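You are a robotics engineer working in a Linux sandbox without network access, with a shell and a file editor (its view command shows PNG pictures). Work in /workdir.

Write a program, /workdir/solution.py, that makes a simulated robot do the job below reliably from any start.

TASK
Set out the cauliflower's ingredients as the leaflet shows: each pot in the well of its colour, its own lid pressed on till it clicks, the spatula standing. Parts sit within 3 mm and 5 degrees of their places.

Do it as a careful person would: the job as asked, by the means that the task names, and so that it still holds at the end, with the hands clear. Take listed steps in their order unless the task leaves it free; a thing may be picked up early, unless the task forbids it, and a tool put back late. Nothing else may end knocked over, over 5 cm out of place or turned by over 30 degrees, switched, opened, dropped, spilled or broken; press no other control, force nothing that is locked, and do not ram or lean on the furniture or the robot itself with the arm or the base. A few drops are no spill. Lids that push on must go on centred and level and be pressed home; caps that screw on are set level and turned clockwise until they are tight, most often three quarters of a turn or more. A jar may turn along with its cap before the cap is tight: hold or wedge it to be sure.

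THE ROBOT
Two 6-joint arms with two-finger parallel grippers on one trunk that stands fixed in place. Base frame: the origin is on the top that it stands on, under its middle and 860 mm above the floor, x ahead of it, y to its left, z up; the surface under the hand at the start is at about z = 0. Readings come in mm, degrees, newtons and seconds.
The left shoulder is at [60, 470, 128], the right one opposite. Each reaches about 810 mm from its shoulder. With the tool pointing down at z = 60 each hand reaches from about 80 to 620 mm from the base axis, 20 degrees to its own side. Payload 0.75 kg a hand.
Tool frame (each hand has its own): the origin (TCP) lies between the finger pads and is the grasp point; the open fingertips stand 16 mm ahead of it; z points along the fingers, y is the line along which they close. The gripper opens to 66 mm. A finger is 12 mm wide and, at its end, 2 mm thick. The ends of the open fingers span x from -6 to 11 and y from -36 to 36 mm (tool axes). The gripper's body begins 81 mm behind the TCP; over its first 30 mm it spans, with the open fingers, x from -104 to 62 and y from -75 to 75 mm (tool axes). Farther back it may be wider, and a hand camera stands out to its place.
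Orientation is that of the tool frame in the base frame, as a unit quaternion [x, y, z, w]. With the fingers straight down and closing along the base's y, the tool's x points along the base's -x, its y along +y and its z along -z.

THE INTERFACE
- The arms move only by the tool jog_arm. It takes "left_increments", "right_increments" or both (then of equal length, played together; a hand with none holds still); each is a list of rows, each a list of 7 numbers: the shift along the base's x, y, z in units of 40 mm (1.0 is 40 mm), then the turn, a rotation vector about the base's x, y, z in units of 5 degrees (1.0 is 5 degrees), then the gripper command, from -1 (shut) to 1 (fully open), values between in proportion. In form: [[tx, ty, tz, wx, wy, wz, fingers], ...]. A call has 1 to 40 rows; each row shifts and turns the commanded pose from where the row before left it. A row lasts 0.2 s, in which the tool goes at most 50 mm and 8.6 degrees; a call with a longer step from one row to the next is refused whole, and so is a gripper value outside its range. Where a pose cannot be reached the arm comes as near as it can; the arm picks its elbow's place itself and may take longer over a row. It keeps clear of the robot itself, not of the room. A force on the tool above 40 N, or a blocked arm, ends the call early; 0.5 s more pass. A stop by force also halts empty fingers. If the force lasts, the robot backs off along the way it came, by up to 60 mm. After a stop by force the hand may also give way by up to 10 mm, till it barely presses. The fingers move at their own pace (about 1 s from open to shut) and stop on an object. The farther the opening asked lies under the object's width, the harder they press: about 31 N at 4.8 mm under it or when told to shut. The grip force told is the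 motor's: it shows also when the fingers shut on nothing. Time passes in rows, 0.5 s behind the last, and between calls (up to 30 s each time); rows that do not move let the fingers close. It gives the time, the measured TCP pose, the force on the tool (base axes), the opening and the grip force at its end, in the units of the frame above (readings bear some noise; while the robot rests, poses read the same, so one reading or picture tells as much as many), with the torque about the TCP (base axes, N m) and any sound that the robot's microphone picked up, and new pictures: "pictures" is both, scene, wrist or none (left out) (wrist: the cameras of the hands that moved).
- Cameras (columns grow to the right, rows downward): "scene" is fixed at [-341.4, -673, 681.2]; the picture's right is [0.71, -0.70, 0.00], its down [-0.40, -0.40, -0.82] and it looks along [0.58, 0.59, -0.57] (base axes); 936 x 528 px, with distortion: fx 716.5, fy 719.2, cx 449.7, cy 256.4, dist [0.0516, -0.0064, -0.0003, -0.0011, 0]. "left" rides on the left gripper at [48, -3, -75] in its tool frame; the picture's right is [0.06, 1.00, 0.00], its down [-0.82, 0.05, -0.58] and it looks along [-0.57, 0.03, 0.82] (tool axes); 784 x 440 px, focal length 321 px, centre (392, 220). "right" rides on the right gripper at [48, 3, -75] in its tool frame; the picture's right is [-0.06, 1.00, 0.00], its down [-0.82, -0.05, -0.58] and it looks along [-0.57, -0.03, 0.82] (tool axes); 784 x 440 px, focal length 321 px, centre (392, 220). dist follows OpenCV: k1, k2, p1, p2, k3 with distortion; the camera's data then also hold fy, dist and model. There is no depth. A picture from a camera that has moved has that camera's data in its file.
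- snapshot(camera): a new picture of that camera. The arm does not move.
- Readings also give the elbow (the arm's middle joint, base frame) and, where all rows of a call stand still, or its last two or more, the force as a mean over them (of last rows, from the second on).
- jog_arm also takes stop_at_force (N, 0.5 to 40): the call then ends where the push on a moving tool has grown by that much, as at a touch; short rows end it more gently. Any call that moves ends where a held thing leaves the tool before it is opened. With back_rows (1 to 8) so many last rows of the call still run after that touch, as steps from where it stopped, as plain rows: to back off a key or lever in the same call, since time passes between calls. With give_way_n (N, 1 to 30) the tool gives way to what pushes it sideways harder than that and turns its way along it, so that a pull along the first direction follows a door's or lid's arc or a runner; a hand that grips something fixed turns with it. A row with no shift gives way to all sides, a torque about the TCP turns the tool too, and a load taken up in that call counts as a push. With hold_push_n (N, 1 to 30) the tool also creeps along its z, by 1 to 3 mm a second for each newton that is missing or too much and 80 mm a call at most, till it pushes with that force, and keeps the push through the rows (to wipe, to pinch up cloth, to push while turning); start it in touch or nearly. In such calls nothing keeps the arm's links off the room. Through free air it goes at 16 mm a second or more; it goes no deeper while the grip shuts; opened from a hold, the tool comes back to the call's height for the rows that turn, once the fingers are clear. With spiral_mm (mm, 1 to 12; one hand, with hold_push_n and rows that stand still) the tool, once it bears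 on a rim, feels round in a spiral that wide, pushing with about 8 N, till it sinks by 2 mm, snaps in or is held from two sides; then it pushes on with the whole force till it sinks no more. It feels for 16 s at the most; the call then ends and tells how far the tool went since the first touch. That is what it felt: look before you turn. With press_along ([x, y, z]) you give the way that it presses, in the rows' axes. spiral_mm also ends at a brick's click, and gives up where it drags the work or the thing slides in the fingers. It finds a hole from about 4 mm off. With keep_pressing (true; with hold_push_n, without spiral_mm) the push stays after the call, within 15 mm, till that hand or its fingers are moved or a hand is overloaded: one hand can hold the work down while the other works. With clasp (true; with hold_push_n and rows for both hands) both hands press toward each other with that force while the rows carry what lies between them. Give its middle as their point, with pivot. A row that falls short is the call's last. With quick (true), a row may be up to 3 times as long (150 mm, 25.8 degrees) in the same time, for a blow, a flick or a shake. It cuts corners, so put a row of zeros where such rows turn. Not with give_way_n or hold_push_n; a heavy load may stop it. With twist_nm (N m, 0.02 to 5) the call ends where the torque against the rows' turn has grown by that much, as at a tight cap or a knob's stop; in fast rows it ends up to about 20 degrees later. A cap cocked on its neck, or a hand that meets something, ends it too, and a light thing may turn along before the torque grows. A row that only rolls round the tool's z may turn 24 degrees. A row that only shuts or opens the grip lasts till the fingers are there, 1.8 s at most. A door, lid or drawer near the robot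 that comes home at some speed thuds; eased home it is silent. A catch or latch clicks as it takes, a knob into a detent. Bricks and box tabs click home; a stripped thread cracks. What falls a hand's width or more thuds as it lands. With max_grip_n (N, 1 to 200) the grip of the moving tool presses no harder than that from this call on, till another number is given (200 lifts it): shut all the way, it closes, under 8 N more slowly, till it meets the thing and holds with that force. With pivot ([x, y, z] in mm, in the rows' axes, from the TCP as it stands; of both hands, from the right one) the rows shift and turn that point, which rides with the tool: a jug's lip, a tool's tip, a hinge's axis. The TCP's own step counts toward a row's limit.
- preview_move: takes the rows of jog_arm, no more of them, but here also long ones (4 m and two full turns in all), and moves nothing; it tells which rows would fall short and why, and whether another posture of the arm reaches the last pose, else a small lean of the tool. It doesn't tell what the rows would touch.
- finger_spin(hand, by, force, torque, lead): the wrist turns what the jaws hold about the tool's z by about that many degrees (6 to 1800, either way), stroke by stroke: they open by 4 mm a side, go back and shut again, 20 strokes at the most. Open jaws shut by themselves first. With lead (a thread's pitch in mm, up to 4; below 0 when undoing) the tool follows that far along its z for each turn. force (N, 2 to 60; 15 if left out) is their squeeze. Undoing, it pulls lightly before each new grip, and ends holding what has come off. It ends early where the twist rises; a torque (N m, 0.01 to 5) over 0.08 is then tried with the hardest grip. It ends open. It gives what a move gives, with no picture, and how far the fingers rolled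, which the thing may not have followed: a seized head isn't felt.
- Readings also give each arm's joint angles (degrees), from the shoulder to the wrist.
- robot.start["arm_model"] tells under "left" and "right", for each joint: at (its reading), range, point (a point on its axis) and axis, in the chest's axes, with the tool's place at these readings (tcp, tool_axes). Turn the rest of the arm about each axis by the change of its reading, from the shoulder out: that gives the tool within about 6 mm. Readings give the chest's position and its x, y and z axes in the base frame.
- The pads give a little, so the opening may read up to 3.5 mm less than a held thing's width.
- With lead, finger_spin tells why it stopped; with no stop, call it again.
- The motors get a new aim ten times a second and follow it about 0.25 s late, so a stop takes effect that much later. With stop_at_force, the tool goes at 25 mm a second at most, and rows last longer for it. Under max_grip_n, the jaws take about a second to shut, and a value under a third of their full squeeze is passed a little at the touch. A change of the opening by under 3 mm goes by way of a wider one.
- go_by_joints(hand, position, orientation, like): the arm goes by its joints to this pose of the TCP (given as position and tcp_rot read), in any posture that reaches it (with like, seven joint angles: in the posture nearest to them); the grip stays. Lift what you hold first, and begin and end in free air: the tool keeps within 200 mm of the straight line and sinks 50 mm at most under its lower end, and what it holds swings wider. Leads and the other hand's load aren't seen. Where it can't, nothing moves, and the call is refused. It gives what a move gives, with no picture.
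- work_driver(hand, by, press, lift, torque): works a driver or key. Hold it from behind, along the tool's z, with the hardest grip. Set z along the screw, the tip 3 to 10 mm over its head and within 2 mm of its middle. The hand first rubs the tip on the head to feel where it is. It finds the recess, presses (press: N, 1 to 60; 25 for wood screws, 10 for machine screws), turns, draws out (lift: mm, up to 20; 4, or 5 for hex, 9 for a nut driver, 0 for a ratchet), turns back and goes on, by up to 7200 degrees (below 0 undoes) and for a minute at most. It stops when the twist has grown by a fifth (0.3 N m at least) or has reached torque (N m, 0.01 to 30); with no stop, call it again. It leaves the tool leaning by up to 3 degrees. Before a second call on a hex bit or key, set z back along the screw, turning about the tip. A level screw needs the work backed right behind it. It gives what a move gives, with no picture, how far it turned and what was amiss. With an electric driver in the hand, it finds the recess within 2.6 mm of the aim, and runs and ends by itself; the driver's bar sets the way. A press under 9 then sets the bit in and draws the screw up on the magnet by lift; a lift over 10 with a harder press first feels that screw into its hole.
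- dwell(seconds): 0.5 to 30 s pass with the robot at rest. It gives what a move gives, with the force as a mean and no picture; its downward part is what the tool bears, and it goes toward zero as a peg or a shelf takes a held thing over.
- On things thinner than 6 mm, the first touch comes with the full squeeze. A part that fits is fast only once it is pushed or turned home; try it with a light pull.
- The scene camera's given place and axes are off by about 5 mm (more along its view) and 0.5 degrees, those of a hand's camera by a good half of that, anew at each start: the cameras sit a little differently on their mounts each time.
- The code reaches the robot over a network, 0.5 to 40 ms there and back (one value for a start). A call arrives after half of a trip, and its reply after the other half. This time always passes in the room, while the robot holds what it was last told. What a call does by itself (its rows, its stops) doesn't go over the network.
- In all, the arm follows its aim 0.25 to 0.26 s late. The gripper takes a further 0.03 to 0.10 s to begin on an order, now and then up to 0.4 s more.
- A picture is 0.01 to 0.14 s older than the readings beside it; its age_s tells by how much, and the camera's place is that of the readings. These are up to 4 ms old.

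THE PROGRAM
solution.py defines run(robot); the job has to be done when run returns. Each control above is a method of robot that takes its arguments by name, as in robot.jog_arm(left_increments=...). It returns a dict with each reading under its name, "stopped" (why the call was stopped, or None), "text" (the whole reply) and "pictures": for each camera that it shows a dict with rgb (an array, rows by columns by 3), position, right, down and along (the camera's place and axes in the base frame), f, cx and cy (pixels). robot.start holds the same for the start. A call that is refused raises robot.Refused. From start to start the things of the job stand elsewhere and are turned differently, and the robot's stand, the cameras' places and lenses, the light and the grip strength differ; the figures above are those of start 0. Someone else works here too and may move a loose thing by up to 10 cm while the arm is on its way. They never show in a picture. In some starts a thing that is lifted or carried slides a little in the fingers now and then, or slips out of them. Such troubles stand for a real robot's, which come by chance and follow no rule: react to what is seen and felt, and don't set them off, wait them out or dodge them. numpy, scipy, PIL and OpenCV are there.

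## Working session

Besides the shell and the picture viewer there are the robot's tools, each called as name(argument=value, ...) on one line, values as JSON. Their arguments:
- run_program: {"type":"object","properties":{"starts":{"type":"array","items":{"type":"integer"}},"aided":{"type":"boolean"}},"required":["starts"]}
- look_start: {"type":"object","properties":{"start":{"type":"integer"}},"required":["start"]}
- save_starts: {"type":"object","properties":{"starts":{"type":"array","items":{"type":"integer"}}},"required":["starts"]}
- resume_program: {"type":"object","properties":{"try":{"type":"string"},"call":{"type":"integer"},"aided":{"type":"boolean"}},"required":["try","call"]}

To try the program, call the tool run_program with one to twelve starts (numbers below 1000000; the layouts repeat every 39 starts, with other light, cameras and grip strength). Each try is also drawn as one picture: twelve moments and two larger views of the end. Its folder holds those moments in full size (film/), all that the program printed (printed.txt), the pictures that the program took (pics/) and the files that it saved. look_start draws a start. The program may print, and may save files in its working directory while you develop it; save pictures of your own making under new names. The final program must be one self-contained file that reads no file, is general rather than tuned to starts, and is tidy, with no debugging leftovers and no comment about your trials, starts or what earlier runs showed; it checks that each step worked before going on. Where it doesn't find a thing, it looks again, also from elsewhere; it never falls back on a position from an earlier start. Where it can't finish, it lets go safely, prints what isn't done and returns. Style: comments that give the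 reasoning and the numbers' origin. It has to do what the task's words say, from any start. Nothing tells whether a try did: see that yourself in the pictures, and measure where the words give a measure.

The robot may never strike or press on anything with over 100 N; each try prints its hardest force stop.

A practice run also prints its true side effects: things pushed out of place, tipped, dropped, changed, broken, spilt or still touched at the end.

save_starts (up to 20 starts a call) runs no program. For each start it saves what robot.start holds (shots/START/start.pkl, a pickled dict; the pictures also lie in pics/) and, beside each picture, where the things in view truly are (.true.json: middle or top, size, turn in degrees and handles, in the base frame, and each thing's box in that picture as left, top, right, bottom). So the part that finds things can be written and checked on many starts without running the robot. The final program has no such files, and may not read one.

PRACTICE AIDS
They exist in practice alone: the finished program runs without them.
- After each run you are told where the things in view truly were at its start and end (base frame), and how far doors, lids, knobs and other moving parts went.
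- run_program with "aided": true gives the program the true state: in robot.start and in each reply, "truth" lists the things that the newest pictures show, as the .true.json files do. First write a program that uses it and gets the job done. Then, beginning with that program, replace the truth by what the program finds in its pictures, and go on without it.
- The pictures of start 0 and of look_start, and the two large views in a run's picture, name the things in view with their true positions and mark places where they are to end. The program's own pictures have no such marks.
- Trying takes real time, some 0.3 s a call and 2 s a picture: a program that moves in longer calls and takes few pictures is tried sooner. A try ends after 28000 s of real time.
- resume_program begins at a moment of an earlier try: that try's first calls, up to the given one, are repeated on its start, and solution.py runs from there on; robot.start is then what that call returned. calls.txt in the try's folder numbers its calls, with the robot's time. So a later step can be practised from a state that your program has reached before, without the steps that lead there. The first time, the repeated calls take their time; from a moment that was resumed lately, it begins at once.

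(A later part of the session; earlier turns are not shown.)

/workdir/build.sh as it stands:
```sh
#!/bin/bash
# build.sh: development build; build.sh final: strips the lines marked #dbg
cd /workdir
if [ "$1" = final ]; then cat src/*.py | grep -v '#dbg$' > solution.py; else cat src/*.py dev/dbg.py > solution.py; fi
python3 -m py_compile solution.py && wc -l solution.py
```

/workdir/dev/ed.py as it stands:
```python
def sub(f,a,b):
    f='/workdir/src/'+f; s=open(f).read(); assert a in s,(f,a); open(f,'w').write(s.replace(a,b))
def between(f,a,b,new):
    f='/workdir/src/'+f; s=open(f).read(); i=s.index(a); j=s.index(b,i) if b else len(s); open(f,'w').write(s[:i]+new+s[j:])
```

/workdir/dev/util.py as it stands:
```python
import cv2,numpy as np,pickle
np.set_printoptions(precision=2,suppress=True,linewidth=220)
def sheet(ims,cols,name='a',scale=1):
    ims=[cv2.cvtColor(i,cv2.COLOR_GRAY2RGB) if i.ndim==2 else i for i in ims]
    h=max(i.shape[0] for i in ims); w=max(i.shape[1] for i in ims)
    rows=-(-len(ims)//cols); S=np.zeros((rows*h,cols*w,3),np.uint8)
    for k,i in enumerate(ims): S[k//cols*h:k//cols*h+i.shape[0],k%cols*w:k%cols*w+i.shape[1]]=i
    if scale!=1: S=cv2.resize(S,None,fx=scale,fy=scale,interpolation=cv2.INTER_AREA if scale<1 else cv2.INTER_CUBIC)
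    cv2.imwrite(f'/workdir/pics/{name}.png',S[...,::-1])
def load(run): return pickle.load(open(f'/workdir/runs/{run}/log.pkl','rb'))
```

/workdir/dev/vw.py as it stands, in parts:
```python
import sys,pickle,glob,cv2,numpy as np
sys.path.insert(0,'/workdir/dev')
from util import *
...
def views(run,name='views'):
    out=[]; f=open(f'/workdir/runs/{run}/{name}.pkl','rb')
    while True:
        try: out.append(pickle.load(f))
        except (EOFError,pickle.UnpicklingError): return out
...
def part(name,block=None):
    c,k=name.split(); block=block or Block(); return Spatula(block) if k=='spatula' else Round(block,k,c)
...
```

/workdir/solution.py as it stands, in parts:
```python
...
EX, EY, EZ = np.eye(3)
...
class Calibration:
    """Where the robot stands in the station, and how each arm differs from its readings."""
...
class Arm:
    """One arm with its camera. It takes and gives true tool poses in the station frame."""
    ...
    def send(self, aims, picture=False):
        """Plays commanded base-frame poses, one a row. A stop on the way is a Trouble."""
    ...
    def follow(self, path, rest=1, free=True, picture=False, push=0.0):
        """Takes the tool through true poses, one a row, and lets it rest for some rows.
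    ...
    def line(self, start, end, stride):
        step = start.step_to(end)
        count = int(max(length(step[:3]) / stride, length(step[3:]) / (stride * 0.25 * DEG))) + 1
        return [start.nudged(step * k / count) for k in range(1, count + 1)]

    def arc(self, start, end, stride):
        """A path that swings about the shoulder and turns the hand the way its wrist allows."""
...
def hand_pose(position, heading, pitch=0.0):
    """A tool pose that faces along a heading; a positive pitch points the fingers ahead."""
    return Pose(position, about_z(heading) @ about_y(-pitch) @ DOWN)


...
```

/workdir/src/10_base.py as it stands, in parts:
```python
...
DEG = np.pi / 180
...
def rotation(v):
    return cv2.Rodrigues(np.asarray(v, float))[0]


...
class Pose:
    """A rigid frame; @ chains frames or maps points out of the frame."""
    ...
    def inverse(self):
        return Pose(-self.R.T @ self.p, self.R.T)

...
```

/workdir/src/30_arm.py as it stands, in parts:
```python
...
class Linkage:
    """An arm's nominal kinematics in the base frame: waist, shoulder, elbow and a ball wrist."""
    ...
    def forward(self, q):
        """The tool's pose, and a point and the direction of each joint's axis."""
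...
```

run_program(starts=[2,9,5], aided=true)

```text
start 2: the program ran to its end; ended at 156 s after 61 calls; force stops 0; side effects: none; picture: runs/010_start2/film.png
truly, at the start (base frame, mm): orange parmesan pot middle [45.0, 214.0, 20.0], turned 128.0 degrees; yellow butter pot middle [58.0, 299.0, 20.0], turned 119.0 degrees; teal oil pot middle [347.0, 374.0, 32.0], turned 80.0 degrees; purple garlic pot middle [290.0, 233.0, 32.0], turned 10.0 degrees; blue salt pot middle [164.0, 237.0, 32.0], turned 62.0 degrees; red pepper pot middle [376.0, 276.0, 20.0], turned -160.0 degrees; green herbs pot middle [285.0, 309.0, 32.0], turned 134.0 degrees; pink mini spatula middle [305.0, -370.0, 75.0], turned -90.0 degrees; orange parmesan lid middle [229.0, -203.0, 20.0], turned -88.0 degrees; yellow butter lid middle [274.0, -314.0, 20.0], turned -113.0 degrees; teal oil lid middle [81.0, -283.0, 16.0], turned 10.0 degrees; purple garlic lid middle [78.0, -139.0, 13.0], turned -118.0 degrees; blue salt lid middle [385.0, -357.0, 8.0], turned -133.0 degrees; red pepper lid middle [161.0, -367.0, 20.0], turned -154.0 degrees; green herbs lid middle [312.0, -229.0, 20.0], turned -145.0 degrees; ingredient leaflet middle [510.0, 0.0, 133.0], turned -90.0 degrees
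truly, at the end (base frame, mm): orange parmesan pot middle [45.0, 214.0, 20.0], turned 128.0 degrees; yellow butter pot middle [58.0, 299.0, 20.0], turned 119.0 degrees; teal oil pot middle [269.0, -44.0, 52.0], turned 71.0 degrees; purple garlic pot middle [268.0, -115.0, 52.0], turned -20.0 degrees; blue salt pot middle [164.0, 237.0, 32.0], turned 62.0 degrees; red pepper pot middle [376.0, 276.0, 20.0], turned -160.0 degrees; green herbs pot middle [285.0, 309.0, 32.0], turned 134.0 degrees; pink mini spatula middle [305.0, -370.0, 75.0], turned -90.0 degrees; orange parmesan lid middle [229.0, -203.0, 20.0], turned -88.0 degrees; yellow butter lid middle [274.0, -314.0, 20.0], turned -113.0 degrees; teal oil lid middle [81.0, -283.0, 16.0], turned 10.0 degrees; purple garlic lid middle [78.0, -139.0, 13.0], turned -118.0 degrees; blue salt lid middle [385.0, -357.0, 8.0], turned -133.0 degrees; red pepper lid middle [161.0, -367.0, 20.0], turned -154.0 degrees; green herbs lid middle [312.0, -229.0, 20.0], turned -145.0 degrees; small mixing bowl middle [325.0, -535.0, 39.0], turned -90.0 degrees
truly, parts that move: hot plate dial turns from 0 (shut) to -240 (open) degrees: -0 at the start, -0 to -0 on the way, -0 at the end
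e(part)
    ~~~~~~~~~~^^^^^^
  File "solution.py", line 1682, in place
    self.carry(part)
    ~~~~~~~~~~^^^^^^
  File "solution.py", line 1649, in carry
    self.locate(part)
    ~~~~~~~~~~~^^^^^^
  File "solution.py", line 1499, in locate
    views = part.sightings[-3:] * stayed + [view]
            ~~~~~~~~~~~~~~~~~~~~^~~~~~~~
TypeError: can't multiply sequence by non-int of type 'numpy.bool'

start 9: the program ran to its end; ended at 198 s after 88 calls; force stops 0; side effects: none; picture: runs/010_start9/film.png
truly, at the start (base frame, mm): orange parmesan pot middle [466.0, 282.0, 27.0], turned 104.0 degrees; yellow butter pot middle [292.0, 268.0, 32.0], turned -139.0 degrees; teal oil pot middle [221.0, 200.0, 32.0], turned 106.0 degrees; purple garlic pot middle [419.0, 348.0, 32.0], turned -4.0 degrees; blue salt pot middle [465.0, 70.0, 27.0], turned 78.0 degrees; red pepper pot middle [471.0, 192.0, 24.0], turned -87.0 degrees; green herbs pot middle [143.0, 214.0, 20.0], turned 51.0 degrees; pink mini spatula middle [405.0, -370.0, 75.0], turned -90.0 degrees; orange parmesan lid middle [458.0, -93.0, 17.0], turned -1.0 degrees; yellow butter lid middle [488.0, -336.0, 8.0], turned 57.0 degrees; teal oil lid middle [196.0, -391.0, 20.0], turned -115.0 degrees; purple garlic lid middle [155.0, -198.0, 8.0], turned 170.0 degrees; blue salt lid middle [461.0, -228.0, 15.0], turned 19.0 degrees; red pepper lid middle [315.0, -329.0, 20.0], turned -109.0 degrees; green herbs lid middle [464.0, -409.0, 11.0], turned 32.0 degrees; walnut prep block middle [320.0, 0.0, 30.0], turned -90.0 degrees
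truly, at the end (base frame, mm): orange parmesan pot middle [466.0, 282.0, 27.0], turned 104.0 degrees; yellow butter pot middle [292.0, 268.0, 32.0], turned -139.0 degrees; teal oil pot middle [368.0, -43.0, 52.0], turned 113.0 degrees; purple garlic pot middle [367.0, -116.0, 52.0], turned -49.0 degrees; blue salt pot middle [465.0, 70.0, 27.0], turned 78.0 degrees; red pepper pot middle [471.0, 192.0, 24.0], turned -86.0 degrees; green herbs pot middle [143.0, 214.0, 20.0], turned 51.0 degrees; pink mini spatula middle [405.0, -370.0, 75.0], turned -90.0 degrees; orange parmesan lid middle [459.0, -93.0, 17.0], turned -1.0 degrees; yellow butter lid middle [488.0, -336.0, 8.0], turned 57.0 degrees; teal oil lid middle [196.0, -391.0, 20.0], turned -115.0 degrees; purple garlic lid middle [155.0, -198.0, 8.0], turned 170.0 degrees; blue salt lid middle [461.0, -228.0, 15.0], turned 19.0 degrees; red pepper lid middle [315.0, -329.0, 20.0], turned -109.0 degrees; green herbs lid middle [464.0, -409.0, 11.0], turned 32.0 degrees; walnut prep block middle [320.0, 0.0, 30.0], turned -90.0 degrees
truly, parts that move: hot plate dial turns from 0 (shut) to -240 (open) degrees: -0 at the start, -0 to -0 on the way, -0 at the end
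e(part)
    ~~~~~~~~~~^^^^^^
  File "solution.py", line 1682, in place
    self.carry(part)
    ~~~~~~~~~~^^^^^^
  File "solution.py", line 1649, in carry
    self.locate(part)
    ~~~~~~~~~~~^^^^^^
  File "solution.py", line 1499, in locate
    views = part.sightings[-3:] * stayed + [view]
            ~~~~~~~~~~~~~~~~~~~~^~~~~~~~
TypeError: can't multiply sequence by non-int of type 'numpy.bool'

start 5: the program ran to its end; ended at 117 s after 42 calls; force stops 0; side effects: none; picture: runs/010_start5/film.png
truly, at the start (base frame, mm): orange parmesan pot middle [211.0, 333.0, 32.0], turned -165.0 degrees; yellow butter pot middle [426.0, 235.0, 32.0], turned 103.0 degrees; teal oil pot middle [469.0, 320.0, 26.0], turned 142.0 degrees; purple garlic pot middle [280.0, 290.0, 32.0], turned 115.0 degrees; blue salt pot middle [139.0, 147.0, 20.0], turned -80.0 degrees; red pepper pot middle [332.0, 220.0, 32.0], turned 161.0 degrees; green herbs pot middle [156.0, 247.0, 20.0], turned -112.0 degrees; pink mini spatula middle [405.0, -420.0, 75.0], turned -90.0 degrees; orange parmesan lid middle [145.0, -314.0, 8.0], turned -78.0 degrees; yellow butter lid middle [365.0, -288.0, 20.0], turned 171.0 degrees; teal oil lid middle [345.0, -396.0, 20.0], turned -56.0 degrees; purple garlic lid middle [493.0, -427.0, 8.0], turned -27.0 degrees; blue salt lid middle [149.0, -197.0, 8.0], turned 2.0 degrees; red pepper lid middle [298.0, -315.0, 20.0], turned 69.0 degrees; green herbs lid middle [257.0, -416.0, 20.0], turned -26.0 degrees; walnut prep block middle [320.0, -50.0, 30.0], turned -90.0 degrees
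truly, at the end (base frame, mm): orange parmesan pot middle [211.0, 333.0, 32.0], turned -165.0 degrees; yellow butter pot middle [426.0, 235.0, 32.0], turned 103.0 degrees; teal oil pot middle [469.0, 320.0, 26.0], turned 142.0 degrees; purple garlic pot middle [308.0, 71.0, 68.0], turned 93.0 degrees; blue salt pot middle [139.0, 147.0, 20.0], turned -80.0 degrees; red pepper pot middle [332.0, 220.0, 32.0], turned 161.0 degrees; green herbs pot middle [156.0, 247.0, 20.0], turned -112.0 degrees; pink mini spatula middle [405.0, -420.0, 75.0], turned -90.0 degrees; orange parmesan lid middle [145.0, -314.0, 8.0], turned -78.0 degrees; yellow butter lid middle [365.0, -288.0, 20.0], turned 171.0 degrees; teal oil lid middle [345.0, -396.0, 20.0], turned -56.0 degrees; purple garlic lid middle [493.0, -427.0, 8.0], turned -27.0 degrees; blue salt lid middle [149.0, -197.0, 8.0], turned 2.0 degrees; red pepper lid middle [298.0, -315.0, 20.0], turned 69.0 degrees; green herbs lid middle [257.0, -416.0, 20.0], turned -26.0 degrees; walnut prep block middle [320.0, -50.0, 30.0], turned -90.0 degrees
truly, parts that move: hot plate dial turns from 0 (shut) to -240 (open) degrees: -0 at the start, -0 to -0 on the way, -0 at the end
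e(part)
    ~~~~~~~~~~^^^^^^
  File "solution.py", line 1682, in place
    self.carry(part)
    ~~~~~~~~~~^^^^^^
  File "solution.py", line 1649, in carry
    self.locate(part)
    ~~~~~~~~~~~^^^^^^
  File "solution.py", line 1499, in locate
    views = part.sightings[-3:] * stayed + [view]
            ~~~~~~~~~~~~~~~~~~~~^~~~~~~~
TypeError: can't multiply sequence by non-int of type 'numpy.bool'
```

```bash
cd /workdir; python3 - <<'EOF'
import sys; sys.path.insert(0,'/workdir/dev')
from ed import *
sub('60_job.py',"views = part.sightings[-3:] * stayed + [view]","views = part.sightings[-3:] + [view] if stayed else [view]")
EOF
./build.sh; cut -c1-170 runs/010_start9/notes.txt | head -90
```

```text
1744 solution.py
[8 27s] calibrated left 6 [ 0.3 -1. -1.73] [0.93 1. 1.08] [ 0. -0.09 -0.2 -0.35 -1.61 -3.87 0.03 0.1 ]
[20 65s] calibrated right 6 [0.06 0.96 2.7 ] [0.9 1.01 1.1 ] [-1.56 -0.43 0.04 3.59 0.57 0.66 0.03 0.15]
[25 80s] found purple lid 0.84 [-164.85 -197.78 7.66] [-0. -0. 1.]
[25 80s] found purple pot 0.75 [ 99.47 348.48 31.77] [-0. 0. 1.]
[25 80s] found teal lid 0.86 [-123.76 -390.55 19.8 ] [ 0. -0. 1.]
[25 80s] found teal pot 0.71 [-98.7 200.15 31.69] [-0. 0. 1.]
[25 80s] found yellow pot 0.54 [-28.02 268.39 32.14] [0. 0. 1.]
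[25 80s] found yellow lid 0.81 [ 167.97 -336.03 7.92] [-0. 0. 1.]
[25 80s] found orange pot 0.73 [147.24 282.38 25.91] [0.34 0.02 0.94]
[25 80s] found orange lid 0.68 [138.46 -93.12 16.17] [0.42 0. 0.91]
[25 80s] found green pot 0.57 [-177. 214.19 19.97] [ 0. -0. 1.]
[25 80s] found green lid 0.50 [ 144.52 -409.32 9.87] [ 0.22 -0.01 0.98]
[25 80s] found red pot 0.52 [150.7 192.19 23.57] [0.48 0.01 0.88]
[25 80s] found red lid 0.68 [ -4.95 -328.79 19.67] [-0. -0. 1.]
[25 80s] found blue pot 0.58 [144.96 69.99 26.72] [0.48 0. 0.88]
[25 80s] found blue lid 0.74 [ 140.57 -227.58 14.98] [0.47 0.01 0.88]
[25 80s] found pink spatula 0.72 [ 84.84 -369.26 74. ] [ 0. -0.01 1. ]
[26 92s] locate purple pot 0.71 4 [ 99.85 348.12 32.12] [-0. 0. 1.]
[26 92s] plan purple pot left 0.00 [102.62 346.97 50.12] [ 0. -0. -1.] [ -7.88 117.88 86. ] [-0. 0. -1.] False
[27 94s] hover purple pot 0.65 [ 0.22 -0.21 0.27] [0. 0. 1.]
[29 97s] settle [ 0.59 1.54 -0.02]
[30 98s] settle [ 0.19 0.94 -0.56]
[31 99s] at grasp [ 0.13 0.45 -0.63 0.19 0.22 -0.13]
[32 100s] gripped 33.00 32.40 [-0.32 0.44 -0.44]
[33 106s] hold 0.75 [ 3.2 0.04 -1.66] moved [-0.25 0.04 -0.08] 0.15 33.00
[35 108s] settle [ 0.31 0.08 -0.52]
[36 109s] lower 0 2N [ 0.15 1.12 -0.47] [ 0.08 -0.24] [1. 0.6 6.5]
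[40 115s] locate purple pot 0.80 1 [-10.91 122.03 67.9 ] [-0. 0. 1.]
[40 115s] plan purple pot right 24.00 [-11.11 121.55 86.43] [ 0.16 0.38 -0.91] [ 47.64 -116.36 70.53] [ 0.29 0.29 -0.91] True
[42 125s] hover purple pot 0.71 [ 0.14 0.26 -0.32] [-0. -0. 1.]
[44 127s] settle [ 1.61 -0.94 0.02]
[45 128s] settle [ 0.87 -0.65 -2.22]
[46 129s] settle [0.2 1.01 1.92]
[47 130s] settle [ 1.07 0.12 -3.46]
[48 131s] settle [-0.65 -0.35 -1.28]
[49 133s] at grasp [-0.46 -0.2 1.88 0.18 0.09 0.46]
[50 134s] settle [ 0.57 0.49 -1.77]
[51 134s] settle [-0.92 0.07 -3.01]
[52 135s] settle [-0.5 -0.7 -2.05]
[53 136s] settle [0.07 0.47 2.09]
[54 138s] gripped 33.00 32.60 [ 0.01 0.14 -3.34]
[55 143s] hold 0.66 [1.01 0.14 1.79] moved [ 0.82 0.14 -0.18] 0.14 33.00
[56 144s] hold 0.64 [1.11 0.12 1.56] moved [ 0.1 -0.02 -0.23] 0.11 33.00
[57 145s] settle [-1.77 0.8 -0.68]
[58 146s] settle [-0.45 -1.29 -1.85]
[59 147s] settle [-0.83 -0.25 -0.53]
[60 148s] settle [-1.05 -0.28 2.5 ]
[61 149s] settle [2.06 1.97 2.32]
[62 151s] lower 9 2N [ 0.39 -0.47 7.15] [-0.09 0.3 ] [1.9 2.5 0.6]
[63 152s] lower 0 3N [-0.13 -0.08 -0.26] [-0. 0.13] [0.5 0.5 7.7]
[66 156s] check purple pot 0.64 0.64 0.61 [-0.81 -0.23 -0.05] [-0.61 -0.02]
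[68 163s] locate teal pot 0.69 3 [-98.81 200.01 31.78] [-0. 0. 1.]
[68 163s] plan teal pot left 16.00 [-98.55 199.39 50.3 ] [ 0.11 -0.25 -0.96] [ 48.34 -44.59 70.52] [ 0.14 -0.24 -0.96] True
[69 166s] hover teal pot 0.70 [-0.07 -0.19 -0.1 ] [-0. 0. 1.]
[71 168s] settle [-0.14 0.01 -0.76]
[72 170s] at grasp [ 0.16 0.64 -1.69 0.06 -0.08 -0.12]
[73 171s] settle [-0.33 -0.4 1.48]
[74 172s] gripped 43.00 33.10 [ 0.22 0.56 -1.3 ]
[75 177s] hold 0.67 [ 0.75 -0. -0.52] moved [-0.27 -0. -0.03] 0.23 43.00
[76 178s] hold 0.69 [ 0.77 -0.02 -0.53] moved [ 0.02 -0.02 -0.01] 0.10 43.00
[77 179s] settle [ 0.26 1.02 -1.78]
[78 180s] settle [ 0.13 -0.28 -1.51]
[79 181s] settle [-1.62 1.21 -1.09]
[80 182s] settle [ 0.7 -1.84 -0.24]
[81 183s] settle [ 0.28 -0.21 0.78]
[82 185s] lower 9 2N [-0.24 0.73 7.44] [-0.03 -0.21] [ 2.7 -3.4 1.7]
[83 186s] lower 0 3N [-0.14 0.76 -0.4 ] [-0.06 -0.16] [ 1.7 -2.8 7.4]
[86 190s] check teal pot 0.78 0.70 0.39 [-0.18 0.71 -0.37] [-0.05 0.39]
[87 194s] locate yellow pot 0.60 2 [-28.05 268.09 31.9 ] [-0. 0. 1.]
[88 198s] Traceback (most recent call last): File "solution.py", line 1742, in run try: _run(_Spy(robot)) ~~~~^^^^^^^^^^^^^ File "solution.py", line 1706, in run job.asse
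[88 198s] end real 375 cpu 17
```

```bash
cd /workdir && cat > dev/mv.py <<'EOF'
from vw import *
run,a,b=sys.argv[1],int(sys.argv[2]),int(sys.argv[3])
np.set_printoptions(formatter={'float':lambda x:'%6.2f'%x})
for m in views(run,'moves'):
    if a<=m['call']<=b:
        cmd=m['goal']+m['band']*m['drag']+m['bias']
        print('%3d %5.1f r%2d+%d'%(m['call'],m['t'],m['rows'],m['rest']),'F' if m['free'] else ' ','want',(m['goal']-m['before'])[:3]/DEG,'got',(m['q']-m['before'])[:3]/DEG,'lag',(cmd-m['q'])[:3]/DEG,'miss',(m['goal']-m['q'])/DEG)
EOF
python3 dev/mv.py 010_start9 42 83 | cut -c1-190
```

```text
 42 125.0 r25+2 F want [ 55.82  66.16 -46.81] got [ 56.88  66.52 -44.61] lag [  0.31   0.71  -2.03] miss [ -1.06  -0.37  -2.19  -0.48   1.17  -0.05]
 43 126.2 r 2+1 F want [ -1.06   1.64  -1.96] got [ -1.43   1.68  -2.22] lag [  0.11   0.66  -1.77] miss [  0.36  -0.04   0.26  -0.09  -0.30   0.29]
 44 127.3 r 2+1 F want [  0.36   0.65   0.27] got [  0.25   0.51   0.53] lag [  0.50   0.80  -1.34] miss [  0.11   0.14  -0.26   0.19   0.18  -0.21]
 45 128.2 r 1+1 F want [  0.11   0.14  -0.26] got [  0.01   0.30  -0.21] lag [  0.60   0.63  -1.87] miss [  0.10  -0.17  -0.05  -0.01  -0.01  -0.21]
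 46 129.2 r 1+1 F want [  0.10  -0.17  -0.05] got [  0.03   0.04  -0.78] lag [  0.66  -0.74  -1.14] miss [  0.07  -0.21   0.73  -0.29  -0.41   0.49]
 47 130.1 r 1+1 F want [  0.07  -0.21   0.73] got [  0.01  -0.05   1.09] lag [  0.72  -0.91  -1.03] miss [  0.06  -0.16  -0.37   0.11   0.57   0.29]
 48 131.0 r 1+1 F want [  0.06  -0.16  -0.37] got [  0.01  -0.00  -0.52] lag [  0.76  -1.07  -1.36] miss [  0.04  -0.16   0.15  -0.30  -0.31   0.29]
 49 132.6 r 3+1   want [  0.04   1.62  -0.07] got [  0.12   1.92  -0.30] lag [  0.68   0.33  -1.13] miss [ -0.08  -0.30   0.23   0.40  -0.07  -0.61]
 50 133.5 r 1+1 F want [ -0.08  -0.30   0.23] got [  0.00   0.00   0.00] lag [  0.68   0.33  -1.13] miss [ -0.08  -0.30   0.23   0.40   0.03  -0.61]
 51 134.4 r 1+1 F want [ -0.08  -0.30   0.23] got [ -0.03  -0.02   0.19] lag [  0.06  -1.35  -0.61] miss [ -0.05  -0.28   0.04  -0.10  -0.07   0.09]
 52 135.4 r 1+1 F want [ -0.05  -0.28   0.04] got [ -0.03  -0.11  -0.00] lag [  0.04  -1.53  -0.56] miss [ -0.02  -0.18   0.05   0.01  -0.27   0.09]
 53 136.3 r 1+1 F want [ -0.02  -0.18   0.05] got [  0.02  -0.41   0.18] lag [ -0.00  -1.29  -0.70] miss [ -0.04   0.24  -0.14   0.11   0.24   0.09]
 55 142.8 r20+2 F want [-17.08 -37.19  57.88] got [-17.58 -37.62  57.11] lag [  0.49   0.76   0.07] miss [  0.49   0.43   0.77  -1.00  -0.64   0.95]
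 56 144.2 r 3+1 F want [  0.41   1.35   1.76] got [  0.65   1.28   2.17] lag [  0.93   0.83  -0.34] miss [ -0.24   0.06  -0.41  -0.12   0.35   0.25]
 57 145.2 r 1+1 F want [ -0.24   0.52   0.02] got [ -0.01   0.34   0.52] lag [  0.26   1.01  -0.84] miss [ -0.23   0.18  -0.50   0.03   0.59   0.25]
 58 146.1 r 1+1 F want [ -0.23   0.18  -0.50] got [ -0.28   0.21  -0.18] lag [  0.30   0.99  -1.63] miss [  0.05  -0.02  -0.31   0.02   0.19   0.25]
 59 147.0 r 1+1 F want [  0.05  -0.02  -0.31] got [  0.19   0.06  -0.41] lag [  0.79   0.90  -1.54] miss [ -0.14  -0.08   0.09   0.33  -0.32  -0.95]
 60 148.0 r 1+1 F want [ -0.14  -0.08   0.09] got [ -0.02  -0.39  -0.02] lag [  0.18  -0.54  -0.73] miss [ -0.12   0.31   0.11   0.13  -0.51  -0.35]
 61 148.9 r 1+1 F want [ -0.12   0.31   0.11] got [ -0.31   0.21  -0.02] lag [  0.37   1.01  -0.60] miss [  0.18   0.10   0.13  -0.47   0.50   0.75]
 62 150.6 r 5+1   want [  0.18   1.34   1.34] got [  0.23   1.29   1.12] lag [  0.74   1.05  -0.38] miss [ -0.05   0.05   0.22   0.39   0.15  -0.17]
 63 152.0 r 3+1   want [ -0.05   1.01   1.08] got [  0.01   0.64   0.70] lag [  0.74   1.38  -0.22] miss [ -0.05   0.38   0.38   0.17   0.03  -0.11]
 66 156.0 r 4+2 F want [  0.13  -4.17  -0.61] got [  0.26  -4.38  -1.16] lag [  0.66  -0.33  -0.98] miss [ -0.12   0.21   0.56   0.42  -0.34  -0.32]
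 67 159.6 r15+0 F want [-37.87 -30.94 -13.38] got [-37.87 -30.62 -14.84] lag [  0.37  -0.65   0.48] miss [  0.01  -0.32   1.47   1.06  -0.19  -1.81]
 68 163.1 r13+2 F want [ 45.72  13.47  30.84] got [ 45.60  13.01  32.20] lag [  0.65   1.28   0.03] miss [  0.12   0.45  -1.36  -0.41  -0.22   0.44]
 69 166.2 r 6+2 F want [ -1.55  -3.52   8.94] got [ -1.66  -3.18   8.80] lag [  0.24   0.95   0.17] miss [  0.11  -0.34   0.14  -0.13   0.06   0.84]
 70 167.5 r 2+1 F want [  0.38   2.74   1.69] got [  0.17   2.80   1.70] lag [  0.97   0.89   0.16] miss [  0.21  -0.06  -0.01  -0.30  -0.13   0.95]
 71 168.4 r 1+1 F want [  0.26   1.04   0.44] got [  0.21   1.12   0.55] lag [  1.02   0.81   0.05] miss [  0.05  -0.08  -0.11  -0.20   0.19  -0.03]
 72 169.7 r 3+1   want [  0.18   2.75   0.84] got [  0.24   2.58   0.61] lag [  0.96   0.98   0.28] miss [ -0.06   0.16   0.23  -0.04  -0.38  -0.18]
 73 170.7 r 1+1 F want [ -0.06   0.16   0.23] got [  0.00  -0.01   0.06] lag [  0.96   0.99   0.22] miss [ -0.06   0.17   0.17  -0.04  -0.36  -0.18]
 75 177.4 r22+2 F want [  1.74  48.16 -85.25] got [  2.09  48.83 -84.41] lag [  0.61   0.32  -0.62] miss [ -0.35  -0.67  -0.84   0.70   1.33  -1.50]
 76 178.4 r 1+1 F want [ -0.32  -0.29   0.55] got [ -0.53   0.00   0.50] lag [  0.10  -1.16  -0.56] miss [  0.21  -0.29   0.06  -0.13   0.01   0.16]
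 77 179.4 r 1+1 F want [  0.24  -0.26   0.96] got [  0.20  -0.05   0.85] lag [  0.66  -1.37  -0.45] miss [  0.05  -0.21   0.11   0.06  -0.23  -0.00]
 78 180.4 r 1+1 F want [  0.05  -0.21   0.11] got [ -0.00  -0.01   0.02] lag [  0.71  -1.57  -0.36] miss [  0.05  -0.20   0.09  -0.14   0.04  -0.00]
 79 181.3 r 1+1 F want [  0.05  -0.20   0.09] got [  0.11  -0.25   0.31] lag [  0.65  -1.53  -0.57] miss [ -0.06   0.04  -0.22  -0.04  -0.24  -0.00]
 80 182.2 r 1+1 F want [ -0.06   0.04  -0.22] got [ -0.00   0.05  -0.09] lag [  0.04   0.29  -1.93] miss [ -0.06  -0.00  -0.13   0.06   0.62  -0.00]
 81 183.2 r 1+1 F want [ -0.06  -0.00  -0.13] got [ -0.01  -0.02  -0.24] lag [ -0.00   0.30  -1.82] miss [ -0.05   0.01   0.11   0.16  -0.05  -0.10]
 82 184.7 r 4+1   want [ -0.05   0.67   1.90] got [ -0.01   0.33   1.91] lag [ -0.04   0.64  -0.59] miss [ -0.04   0.34  -0.01   0.16   0.15  -0.09]
 83 186.0 r 3+1   want [ -0.04   0.83   1.26] got [ -0.01   0.22   1.11] lag [ -0.03   0.91  -0.43] miss [ -0.03   0.61   0.15   0.16   0.10  -0.08]
```

```bash
cd /workdir && cat dev/e3.py dev/t11.py | cut -c1-220; ls runs/009_start2 runs/008_start2; cat > dev/mv2.py <<'EOF'
from vw import *
run,a,b=sys.argv[1],int(sys.argv[2]),int(sys.argv[3])
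np.set_printoptions(formatter={'float':lambda x:'%6.2f'%x})
last=None
for m in views(run,'moves'):
    cmd=m['goal']+m['band']*m['drag']+m['bias']
    if a<=m['call']<=b and m['rows']<4:
        print('%3d r%2d'%(m['call'],m['rows']),'dcmd',(cmd-last)/DEG,'dq',(m['q']-m['before'])/DEG,'lag',(cmd-m['q'])/DEG)
    last=cmd
EOF
python3 dev/mv2.py 010_start9 42 83 | cut -c1-190
```

```text
def run(robot):
    np.set_printoptions(precision=2, suppress=True, linewidth=200)
    cal=Calibration(); arms=[Arm(robot,s,cal) for s in ('left','right')]; f=open('out.txt','w')
    for arm in arms:
        sh=arm.linkage.shoulder
        high = arm.pose + EZ * max(0, 300 - arm.pose.p[2])
        arm.follow(arm.line(arm.pose, high, 34)+arm.arc(high,hand_pose([280,.9*sh[1],330],0),34))
    arm,pose=arms[1],hand_pose([330,-60,170],.9,.3)
    arm.follow(arm.arc(arm.pose,pose,34),rest=0); P0=arm.reading; J=lambda:np.array(arm.reply['right_joint angles'])[[0,1,3,4,5,6]]; j0=J()
    def go(tag,d,rows=1):
        arm.send([arm.aim.nudged(np.array(d,float))]*rows)
        print(tag,P0.step_to(arm.reading)/[1,1,1,DEG,DEG,DEG],J()-j0,file=f)
    for k in range(4): go('zero',[0]*6)
    for k in range(3): go('zero3',[0]*6,3)
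    for k in range(5): go('tiny',[0,0,.01*(-1)**k,0,0,0])
    for k in range(8): go('x.5',[.5,0,0,0,0,0])
    for k in range(8): go('z-1',[0,0,-1,0,0,0],3)
    for k in range(3):
        arm.read(robot.dwell(seconds=1)); print('dwell',P0.step_to(arm.reading)/[1,1,1,DEG,DEG,DEG],J()-j0,file=f)
from vw import *
from scipy.optimize import least_squares
import itertools
def sil(view,pose,half,rho):
    C=pose@(np.array(list(itertools.product((-1,1),repeat=3)))*(half-rho)-[0,0,half[2]])
    idx=cv2.convexHull(view.project(C).astype(np.float32),returnPoints=False).ravel(); P=[];T=[];O=[]
    for a,b in zip(C[idx],C[np.roll(idx,-1)]):
        n=max(1,int(length(b-a)/2)); p=a+(np.arange(n)[:,None]+.5)/n*(b-a); o=unit(cross(b-a,a-view.pose.p)); o*=np.sign(o@(a-C.mean(0)))
        P.append(p+rho*o);T.append(np.tile(unit(b-a),(n,1)));O.append(np.tile(o,(n,1)))
    return map(np.vstack,(P,T,O))
for run,cs in (('007_start2',range(25,30)),('007_start9',range(26,31)),('007_start6',range(25,32))):
    V=[mk(d) for d in views(run) if d['call'] in cs]; V=[v for v in V if v.scale(np.array([85,-370,120.]))>1.5 and v.shows(v.project(np.array([[85,-370,120.]])))[0]]
    x=np.r_[85,-370,137.5,0,0,0,3.5,13,20,3]; mkp=lambda x:(Pose(x[:3],rotation(x[3:6])),x[6:9],x[9])
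    for reach in (8,5,3,2,2):
        px=[]
        for v in V:
            P,T,O=sil(v,*mkp(x)); p,g,o,q=v.edges(P,T,O,'pink',reach); k=q>.5; px.append(v.project(p[k]+g[k]*(o[k]/np.sum(g[k]**2,1))[:,None]))
        def res(x):
            pose,half,rho=mkp(x); out=[]
            for v,u in zip(V,px):
                C=pose@(np.array(list(itertools.product((-1,1),repeat=3)))*(half-rho)-[0,0,half[2]])
                H=cv2.convexHull(v.project((C[:,None]+rho*np.vstack([spokes(unit(C.mean(0)-v.pose.p),32)])).reshape(-1,3)).astype(np.float32))
                out+=[cv2.pointPolygonTest(H,tuple(map(float,a)),True) for a in u]
            return np.array(out)
        x=least_squares(res,x,loss='soft_l1',f_scale=.5,diff_step=None,jac=lambda x:np.array([(res(x+h*e)-res(x-h*e))/2/h for e,h in zip(np.eye(10),[.1]*3+[.003]*3+[.1]*4)]).T,max_nfev=8).x
    print(run,len(V),x[:3],x[3:6]/DEG,x[6:],res(x).std())
    for v in V[3:]:
        pose=mkp(x)[0]; side=unit(cross(pose.axis,v.pose.p-pose.p)); z=np.arange(45,85,4)[:,None]
        print('  handle',[np.round(np.median(6+(e:=v.edges(pose.p-z*pose.axis+6*s*side,np.tile(pose.axis,(len(z),1)),np.tile(s*side,(len(z),1)),'pink',3,None,0,1))[2]/np.linalg.norm(e[1],axis=1)),2) for s in(-1,1)])
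runs/008_start2:
calls.txt
film
film.png
log.pkl
pics
printed.txt
solution.py

runs/009_start2:
calls.txt
film
film.png
out.txt
pics
printed.txt
solution.py
 43 r 2 dcmd [ -1.62   1.64  -1.96  -0.66  -1.31  -0.01] dq [ -1.43   1.68  -2.22  -0.41  -0.81  -0.30] lag [  0.11   0.66  -1.77  -1.53  -0.20   1.01]
 44 r 2 dcmd [  0.64   0.65   0.97  -0.09  -1.00   0.44] dq [  0.25   0.51   0.53  -0.28  -1.17   0.50] lag [  0.50   0.80  -1.34  -1.33  -0.02   0.94]
 45 r 1 dcmd [  0.11   0.14  -0.74   0.27   0.30  -0.36] dq [  0.01   0.30  -0.21   0.20   0.18   0.00] lag [  0.60   0.63  -1.87  -1.26   0.10   0.58]
 46 r 1 dcmd [  0.10  -1.33  -0.05  -0.01  -0.01  -0.21] dq [  0.03   0.04  -0.78   0.28   0.40  -0.70] lag [  0.66  -0.74  -1.14  -1.56  -0.31   1.07]
 47 r 1 dcmd [  0.07  -0.21   1.21  -0.37  -0.51   0.64] dq [  0.01  -0.05   1.09  -0.40  -0.98   0.20] lag [  0.72  -0.91  -1.03  -1.53   0.16   1.51]
 48 r 1 dcmd [  0.06  -0.16  -0.85   0.19   0.67   0.29] dq [  0.01  -0.00  -0.52   0.40   0.88   0.00] lag [  0.76  -1.07  -1.36  -1.75  -0.05   1.80]
 49 r 3 dcmd [  0.04   3.33  -0.07  -0.38  -1.98   0.29] dq [  0.12   1.92  -0.30  -0.69  -1.81   0.90] lag [  0.68   0.33  -1.13  -1.43  -0.22   1.19]
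 50 r 1 dcmd [  0.00  -0.00   0.00  -0.00  -0.00   0.00] dq [  0.00   0.00   0.00   0.00  -0.10  -0.00] lag [  0.68   0.33  -1.13  -1.43  -0.12   1.19]
 51 r 1 dcmd [ -0.65  -1.70   0.71   0.48   0.03  -0.76] dq [ -0.03  -0.02   0.19   0.49   0.10  -0.70] lag [  0.06  -1.35  -0.61  -1.45  -0.19   1.13]
 52 r 1 dcmd [ -0.05  -0.28   0.04  -0.18  -0.07   0.24] dq [ -0.03  -0.11  -0.00  -0.11   0.20   0.00] lag [  0.04  -1.53  -0.56  -1.52  -0.46   1.37]
 53 r 1 dcmd [ -0.02  -0.18   0.05   0.01  -0.27   0.09] dq [  0.02  -0.41   0.18  -0.10  -0.51   0.00] lag [ -0.00  -1.29  -0.70  -1.41  -0.22   1.46]
 56 r 3 dcmd [  1.09   1.35   1.76  -1.03  -2.66   1.05] dq [  0.65   1.28   2.17  -0.91  -3.01   0.80] lag [  0.93   0.83  -0.34  -2.53  -0.51   2.67]
 57 r 1 dcmd [ -0.69   0.52   0.02  -0.07  -0.51   0.35] dq [ -0.01   0.34   0.52  -0.10  -1.10   0.10] lag [  0.26   1.01  -0.84  -2.50   0.09   2.91]
 58 r 1 dcmd [ -0.23   0.18  -0.98   0.03   0.69   0.25] dq [ -0.28   0.21  -0.18   0.01   0.41   0.00] lag [  0.30   0.99  -1.63  -2.47   0.37   3.16]
 59 r 1 dcmd [  0.68  -0.02  -0.31   0.02   0.19   0.25] dq [  0.19   0.06  -0.41  -0.30   0.51   1.20] lag [  0.79   0.90  -1.54  -2.15   0.05   2.20]
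 60 r 1 dcmd [ -0.63  -1.84   0.79   0.41  -0.42  -1.10] dq [ -0.02  -0.39  -0.02   0.19   0.19  -0.60] lag [  0.18  -0.54  -0.73  -1.94  -0.56   1.70]
 61 r 1 dcmd [ -0.12   1.75   0.11   0.13  -0.51  -0.35] dq [ -0.31   0.21  -0.02   0.60  -1.01  -1.10] lag [  0.37   1.01  -0.60  -2.40  -0.06   2.44]
 63 r 3 dcmd [  0.00   0.97   0.86  -0.04  -1.53   0.16] dq [  0.01   0.64   0.70   0.10  -1.41   0.10] lag [  0.74   1.38  -0.22  -2.24   0.08   2.49]
 70 r 2 dcmd [  0.90   2.74   1.69  -0.29  -4.64   1.23] dq [  0.17   2.80   1.70   0.09  -4.50   0.00] lag [  0.97   0.89   0.16  -1.62  -1.02   2.56]
 71 r 1 dcmd [  0.26   1.04   0.44  -0.20  -1.68   0.87] dq [  0.21   1.12   0.55   0.00  -1.88   0.90] lag [  1.02   0.81   0.05  -1.83  -0.83   2.53]
 72 r 3 dcmd [  0.18   2.75   0.84   0.31  -3.57  -0.70] dq [  0.24   2.58   0.61   0.12  -3.19  -0.10] lag [  0.96   0.98   0.28  -1.63  -1.21   1.93]
 73 r 1 dcmd [ -0.00  -0.00   0.00   0.00  -0.00  -0.00] dq [  0.00  -0.01   0.06   0.00  -0.02   0.00] lag [  0.96   0.99   0.22  -1.63  -1.19   1.93]
 76 r 1 dcmd [ -1.04  -1.47   0.55   0.75  -0.19  -1.89] dq [ -0.53   0.00   0.50   0.69  -0.21  -1.60] lag [  0.10  -1.16  -0.56  -1.06   0.15   0.59]
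 77 r 1 dcmd [  0.75  -0.26   0.96  -0.32  -0.95   0.49] dq [  0.20  -0.05   0.85  -0.30  -0.72   0.20] lag [  0.66  -1.37  -0.45  -1.08  -0.08   0.88]
 78 r 1 dcmd [  0.05  -0.21   0.11   0.14  -0.23  -0.00] dq [ -0.00  -0.01   0.02   0.20  -0.27   0.00] lag [  0.71  -1.57  -0.36  -1.14  -0.04   0.87]
 79 r 1 dcmd [  0.05  -0.20   0.09  -0.22   0.30  -0.00] dq [  0.11  -0.25   0.31  -0.10   0.28   0.00] lag [  0.65  -1.53  -0.57  -1.26  -0.02   0.87]
 80 r 1 dcmd [ -0.61   1.86  -1.44  -0.04  -0.34  -0.00] dq [ -0.00   0.05  -0.09  -0.10  -0.86   0.00] lag [  0.04   0.29  -1.93  -1.20   0.50   0.87]
 81 r 1 dcmd [ -0.06  -0.00  -0.13   0.14   0.72  -0.00] dq [ -0.01  -0.02  -0.24  -0.10   0.67   0.10] lag [ -0.00   0.30  -1.82  -0.96   0.56   0.77]
 83 r 3 dcmd [  0.00   0.49   1.28  -0.00  -1.45   0.01] dq [ -0.01   0.22   1.11  -0.00  -1.40   0.00] lag [ -0.03   0.91  -0.43  -0.80   0.65   0.51]
```

```bash
cd /workdir && cut -c1-150 runs/009_start2/out.txt; grep -n "jog_arm" runs/010_start9/calls.txt | sed -n 44,48p | cut -c1-400
```

```text
zero [ 0.3   0.5  -0.2   0.05 -0.1  -0.01] [ 0.   0.1 -0.1  0.  -0.1  0. ]
zero [ 0.4   0.8   0.1   0.05 -0.1  -0.01] [ 0.1  0.1 -0.1  0.  -0.1  0. ]
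zero [ 0.5   0.9   0.2   0.2  -0.15  0.  ] [ 0.1  0.1 -0.1  0.  -0.1  0. ]
zero [ 0.5   1.    0.3   0.2  -0.15  0.  ] [ 0.1  0.1 -0.1  0.  -0.1  0. ]
zero3 [ 0.6   1.2   0.5   0.21 -0.17  0.05] [ 0.1  0.1 -0.2  0.  -0.1  0. ]
zero3 [ 0.2   1.3   0.6   0.21 -0.17  0.05] [ 0.1  0.1 -0.2  0.  -0.1  0. ]
zero3 [ 0.3   1.5   0.7   0.21 -0.17  0.05] [ 0.1  0.1 -0.2  0.  -0.1  0. ]
tiny [ 0.3   1.6   0.7   0.21 -0.17  0.05] [ 0.1  0.1 -0.3  0.  -0.1 -0.1]
tiny [ 0.3   1.6   0.8   0.21 -0.17  0.05] [ 0.1  0.1 -0.3  0.  -0.1 -0.1]
tiny [ 0.4   1.7   0.8   0.21 -0.17  0.05] [ 0.1  0.2 -0.3  0.  -0.1 -0.1]
tiny [ 0.4   1.8   0.8   0.21 -0.17  0.05] [ 0.1  0.2 -0.3  0.  -0.1 -0.1]
tiny [ 0.8   1.8   0.8   0.21 -0.17  0.05] [ 0.1  0.2 -0.3  0.  -0.1 -0.1]
x.5 [ 0.8   1.9   0.8   0.21 -0.17  0.05] [ 0.1  0.2 -0.4  0.  -0.1 -0.1]
x.5 [ 1.    2.2   0.4   0.14 -0.35  0.28] [ 0.1  0.3 -0.4  0.  -0.1 -0.3]
x.5 [ 1.    2.3   0.5   0.14 -0.35  0.28] [ 0.1  0.3 -0.4  0.  -0.1 -0.3]
x.5 [ 0.8   2.5   0.5   0.22 -0.3   0.4 ] [ 0.1  0.3 -0.5  0.  -0.1 -0.4]
x.5 [ 1.3   3.5   0.    0.22 -0.3   0.4 ] [ 0.1  0.5 -0.7  0.1 -0.1 -0.4]
x.5 [ 1.3   3.5   0.1   0.22 -0.3   0.4 ] [ 0.1  0.5 -0.7  0.1 -0.1 -0.5]
x.5 [ 1.7   4.    0.4   0.22 -0.3   0.4 ] [ 0.1  0.6 -0.9  0.1  0.  -0.6]
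x.5 [ 1.8   4.1   0.6   0.22 -0.3   0.4 ] [ 0.1  0.6 -1.   0.1  0.  -0.6]
z-1 [ 2.1   4.5  -0.4   0.07 -0.25  0.39] [ 0.   0.8 -1.1  0.1  0.  -0.6]
z-1 [ 3.7   4.7  -0.4   0.33 -0.27  0.46] [-0.1  0.9 -1.1  0.1 -0.1 -0.7]
z-1 [ 3.8   4.7  -0.5   0.33 -0.27  0.46] [-0.1  0.9 -1.1  0.1 -0.2 -0.7]
z-1 [ 4.7   5.   -0.1   0.53 -0.42  0.46] [-0.2  0.9 -1.1  0.2 -0.5 -0.8]
z-1 [ 5.    5.2  -0.2   0.58 -0.52  0.46] [-0.2  0.9 -1.1  0.2 -0.6 -0.8]
z-1 [ 5.3   5.7  -0.8   0.58 -0.52  0.46] [-0.2  1.  -1.1  0.2 -0.7 -0.8]
z-1 [ 5.6   6.   -0.9   0.79 -0.68  0.46] [-0.2  1.  -1.1  0.2 -0.9 -0.8]
z-1 [ 5.7   6.2  -1.    0.89 -0.63  0.47] [-0.2  1.  -1.   0.2 -1.  -0.8]
dwell [ 5.7   6.1  -1.4   0.79 -0.68  0.46] [-0.2  1.  -1.   0.2 -1.  -0.8]
dwell [ 5.7   6.1  -2.1   0.79 -0.68  0.46] [-0.2  1.1 -0.9  0.2 -1.  -0.8]
dwell [ 5.7   6.   -2.5   0.74 -0.57  0.46] [-0.2  1.1 -0.9  0.2 -1.1 -0.8]
44:44 127.3 s jog_arm
45:45 128.2 s jog_arm
46:46 129.2 s jog_arm
47:47 130.1 s jog_arm
48:48 131.0 s jog_arm
```

```bash
cd /workdir && cat > dev/mv3.py <<'EOF'
from vw import *
from scipy.optimize import least_squares
np.set_printoptions(formatter={'float':lambda x:'%6.2f'%x})
run=sys.argv[1]; st=pickle.load(open('/workdir/shots/%s/start.pkl'%run.split('start')[1],'rb'))
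for side in ('left','right'):
    L=Linkage(st,side); M=[m for m in views(run,'moves') if m['side']==side and m['free'] and m['rest']>0]
    if len(M)<8: continue
    A=[L.forward(m['goal']+m['band']*m['drag']+m['bias'])[0] for m in M]
    def lags(x): return np.array([L.inverse(Pose(a.p+x[:3],a.R@rotation(x[3:6]*DEG)))[0]-m['q'] for a,m in zip(A,M)])/DEG
    D=np.array([m['drag'] for m in M])
    r=least_squares(lambda x:(lags(x)-D*x[6:]).ravel(),np.zeros(12),loss='soft_l1',f_scale=.2)
    print(side,'offset',r.x[:6],'band',r.x[6:],'sd',(lags(r.x)-D*r.x[6:]).std(0))
    if side==sys.argv[2]:
        for m,l in zip(M,lags(r.x)): print('%3d r%2d'%(m['call'],m['rows']),'q',m['q']/DEG,'lag',l,m['drag'].astype(int))
EOF
python3 dev/mv3.py 010_start9 right | cut -c1-170
```

```text
left offset [ -0.25  -0.29   3.89   0.89  -0.43   0.05] band [  0.30   0.40   0.08   0.11   0.18   0.25] sd [  0.16   0.49   0.50   0.18   0.33   0.17]
right offset [ -0.87  -0.80   5.78  -1.09  -0.40  -0.09] band [  0.24   0.19   0.48   0.12   0.16   0.24] sd [  0.16   0.62   0.49   0.18   0.26   0.30]
 14 r12 q [ 60.79   8.64  68.70   6.29 106.68  62.60] lag [ -0.27  -0.44  -0.19   0.43  -0.40  -0.38] [ 1  1 -1  1 -1  1]
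 15 r 5 q [ 63.60 -10.70  89.18   0.70 101.49  39.00] lag [  0.14  -1.08   0.71   0.00  -0.74  -0.70] [ 1 -1  1 -1 -1 -1]
 16 r 9 q [ 71.68  20.69  67.09 -13.51  82.70  44.40] lag [  0.18  -0.54  -0.67  -0.07  -0.28   0.23] [ 1  1 -1 -1 -1  1]
 17 r12 q [ 55.27   6.89  88.21   1.39  76.51 -27.00] lag [ -0.17  -1.51   0.43  -0.03  -0.21  -0.30] [-1 -1  1  1  1 -1]
 18 r19 q [ 60.95  24.29  67.40  -5.22  87.01  74.10] lag [ -0.35  -0.32  -0.77   0.41  -0.24   0.15] [-1  1 -1  1  1  1]
 19 r10 q [ 82.99  11.60  95.97 -31.11  60.89  72.10] lag [ -0.01  -1.17  -0.24  -0.06  -0.29   0.07] [ 1 -1  1 -1 -1  1]
 20 r10 q [ 61.90   8.82  97.09  -2.80  74.28  10.30] lag [ -0.43   0.06  -0.97   0.19  -0.13  -0.32] [-1  1 -1  1  1 -1]
 21 r11 q [ 48.93 -12.19  91.58   6.72 108.28  50.40] lag [ -0.58  -0.95  -0.45   0.18   0.02  -0.07] [-1 -1 -1  1  1  1]
 22 r 8 q [ 25.62   7.02  69.10   0.71 111.98  25.60] lag [ -0.03  -0.03  -1.07  -0.15   0.08  -0.32] [-1  1 -1 -1  1 -1]
 23 r 8 q [ 48.11  20.10  54.60  -3.80 104.90  45.30] lag [  0.27  -0.64   0.07  -0.17  -0.72   0.53] [ 1  1 -1 -1 -1  1]
 24 r 8 q [ 67.54  11.53  67.80   5.42 108.57  48.90] lag [  0.11  -1.69   0.83   0.21  -0.51  -0.26] [ 1 -1  1  1  1  1]
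 42 r25 q [ 69.69  44.11  47.19  -3.10  65.89  -0.60] lag [ -0.04  -0.06  -1.67   0.09   0.28  -0.26] [ 1  1 -1  1  1 -1]
 43 r 2 q [ 68.26  45.80  44.98  -3.51  65.08  -0.90] lag [ -0.23  -0.13  -1.34  -0.14  -0.26  -0.01] [-1  1 -1 -1 -1 -1]
 44 r 2 q [ 68.52  46.31  45.51  -3.80  63.90  -0.40] lag [  0.16  -0.03  -0.83   0.06  -0.12  -0.09] [ 1  1  1 -1 -1  1]
 45 r 1 q [ 68.53  46.61  45.29  -3.59  64.09  -0.40] lag [  0.26  -0.19  -1.38   0.13   0.01  -0.45] [ 1  1 -1  1  1 -1]
 46 r 1 q [ 68.56  46.65  44.52  -3.31  64.49  -1.10] lag [  0.32  -1.51  -0.76  -0.15  -0.35   0.04] [ 1 -1 -1  1  1 -1]
 47 r 1 q [ 68.57  46.61  45.61  -3.71  63.51  -0.90] lag [  0.38  -1.70  -0.61  -0.13   0.10   0.46] [ 1 -1  1 -1 -1  1]
 48 r 1 q [ 68.58  46.61  45.10  -3.30  64.39  -0.90] lag [  0.42  -1.85  -0.96  -0.35  -0.11   0.77] [ 1 -1 -1  1  1  1]
 50 r 1 q [ 68.71  48.53  44.80  -4.00  62.48   0.00] lag [  0.35  -0.56  -0.50  -0.03  -0.30   0.12] [ 1  1 -1 -1 -1  1]
 51 r 1 q [ 68.68  48.51  44.99  -3.51  62.58  -0.70] lag [ -0.28  -2.18  -0.10  -0.03  -0.29   0.05] [-1 -1  1  1 -1 -1]
 52 r 1 q [ 68.65  48.41  44.98  -3.61  62.78  -0.70] lag [ -0.30  -2.36  -0.07  -0.09  -0.56   0.29] [-1 -1  1 -1 -1  1]
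 53 r 1 q [ 68.67  47.99  45.17  -3.71  62.27  -0.70] lag [ -0.34  -2.11  -0.21   0.02  -0.32   0.37] [-1 -1  1 -1 -1  1]
 55 r20 q [ 51.05  10.08 102.59  -5.89  42.30   5.80] lag [ -0.04  -0.10   0.15  -0.40  -0.69   0.28] [-1  1  1 -1 -1  1]
 56 r 3 q [ 51.70  11.37 104.77  -6.80  39.29   6.60] lag [  0.41  -0.07  -0.20  -0.41  -0.38   0.38] [ 1  1  1 -1 -1  1]
 57 r 1 q [ 51.69  11.71 105.28  -6.90  38.19   6.70] lag [ -0.27   0.10  -0.67  -0.36   0.20   0.60] [-1  1  1 -1 -1  1]
 58 r 1 q [ 51.41  11.92 105.10  -6.90  38.60   6.70] lag [ -0.22   0.08  -1.47  -0.38   0.47   0.90] [-1  1 -1 -1  1  1]
 59 r 1 q [ 51.60  11.97 104.70  -7.20  39.10   7.90] lag [  0.27   0.00  -1.38  -0.07   0.15  -0.04] [ 1  1 -1 -1  1  1]
 60 r 1 q [ 51.57  11.58 104.68  -7.01  39.29   7.30] lag [ -0.35  -1.41  -0.62   0.21  -0.42  -0.61] [-1 -1  1  1 -1 -1]
 61 r 1 q [ 51.27  11.79 104.66  -6.41  38.28   6.20] lag [ -0.16   0.11  -0.45  -0.25   0.08   0.13] [-1  1  1  1 -1 -1]
 66 r 4 q [ 51.78   9.32 105.31  -7.61  40.40   7.50] lag [  0.13  -1.19  -0.92   0.12  -0.15  -0.12] [ 1 -1 -1  1  1 -1]
```

```bash
cd /workdir && cat > dev/e4.py <<'EOF'

def run(robot):
    np.set_printoptions(formatter={'float':lambda x:'%6.2f'%x}, linewidth=200)
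    cal=Calibration(); arms=[Arm(robot,s,cal) for s in ('left','right')]; f=open('out.txt','w')
    for arm in arms:
        sh=arm.linkage.shoulder
        high = arm.pose + EZ * max(0, 300 - arm.pose.p[2])
        arm.follow(arm.line(arm.pose, high, 34)+arm.arc(high,hand_pose([280,.9*sh[1],330],0),34))
    arm,pose=arms[1],hand_pose([330,-20,190],.9,.3)
    arm.follow(arm.arc(arm.pose,pose,34),rest=3)
    c=arm.linkage.inverse(arm.aim)[0]; q0=arm.q; c0=c.copy()
    print('q',q0/DEG,'lag',(c-q0)/DEG,file=f)
    def go(j,d,rows=1,rest=1):
        nonlocal c
        aims=[]; b=arm.q
        for k in range(rows):
            c=c+np.eye(6)[j]*d*DEG/rows; aims.append(arm.linkage.forward(c)[0])
        arm.send(aims+aims[-1:]*rest)
        print(j,'%5.2f r%d'%(d,rows),'dq',(arm.q-b)/DEG,'lag',(c-arm.q)/DEG,file=f,flush=True)
    for j in (1,2,0,4,5,3):
        s=.3 if j<3 else .2
        for k in range(6): go(j,s)
        for k in range(8): go(j,-s)
        go(j,2); go(j,-2); go(j,2,5); go(j,-2,5)
EOF
cat src/*.py dev/e4.py | grep -v '#dbg$' > solution.py
```

```text
(no output)
```

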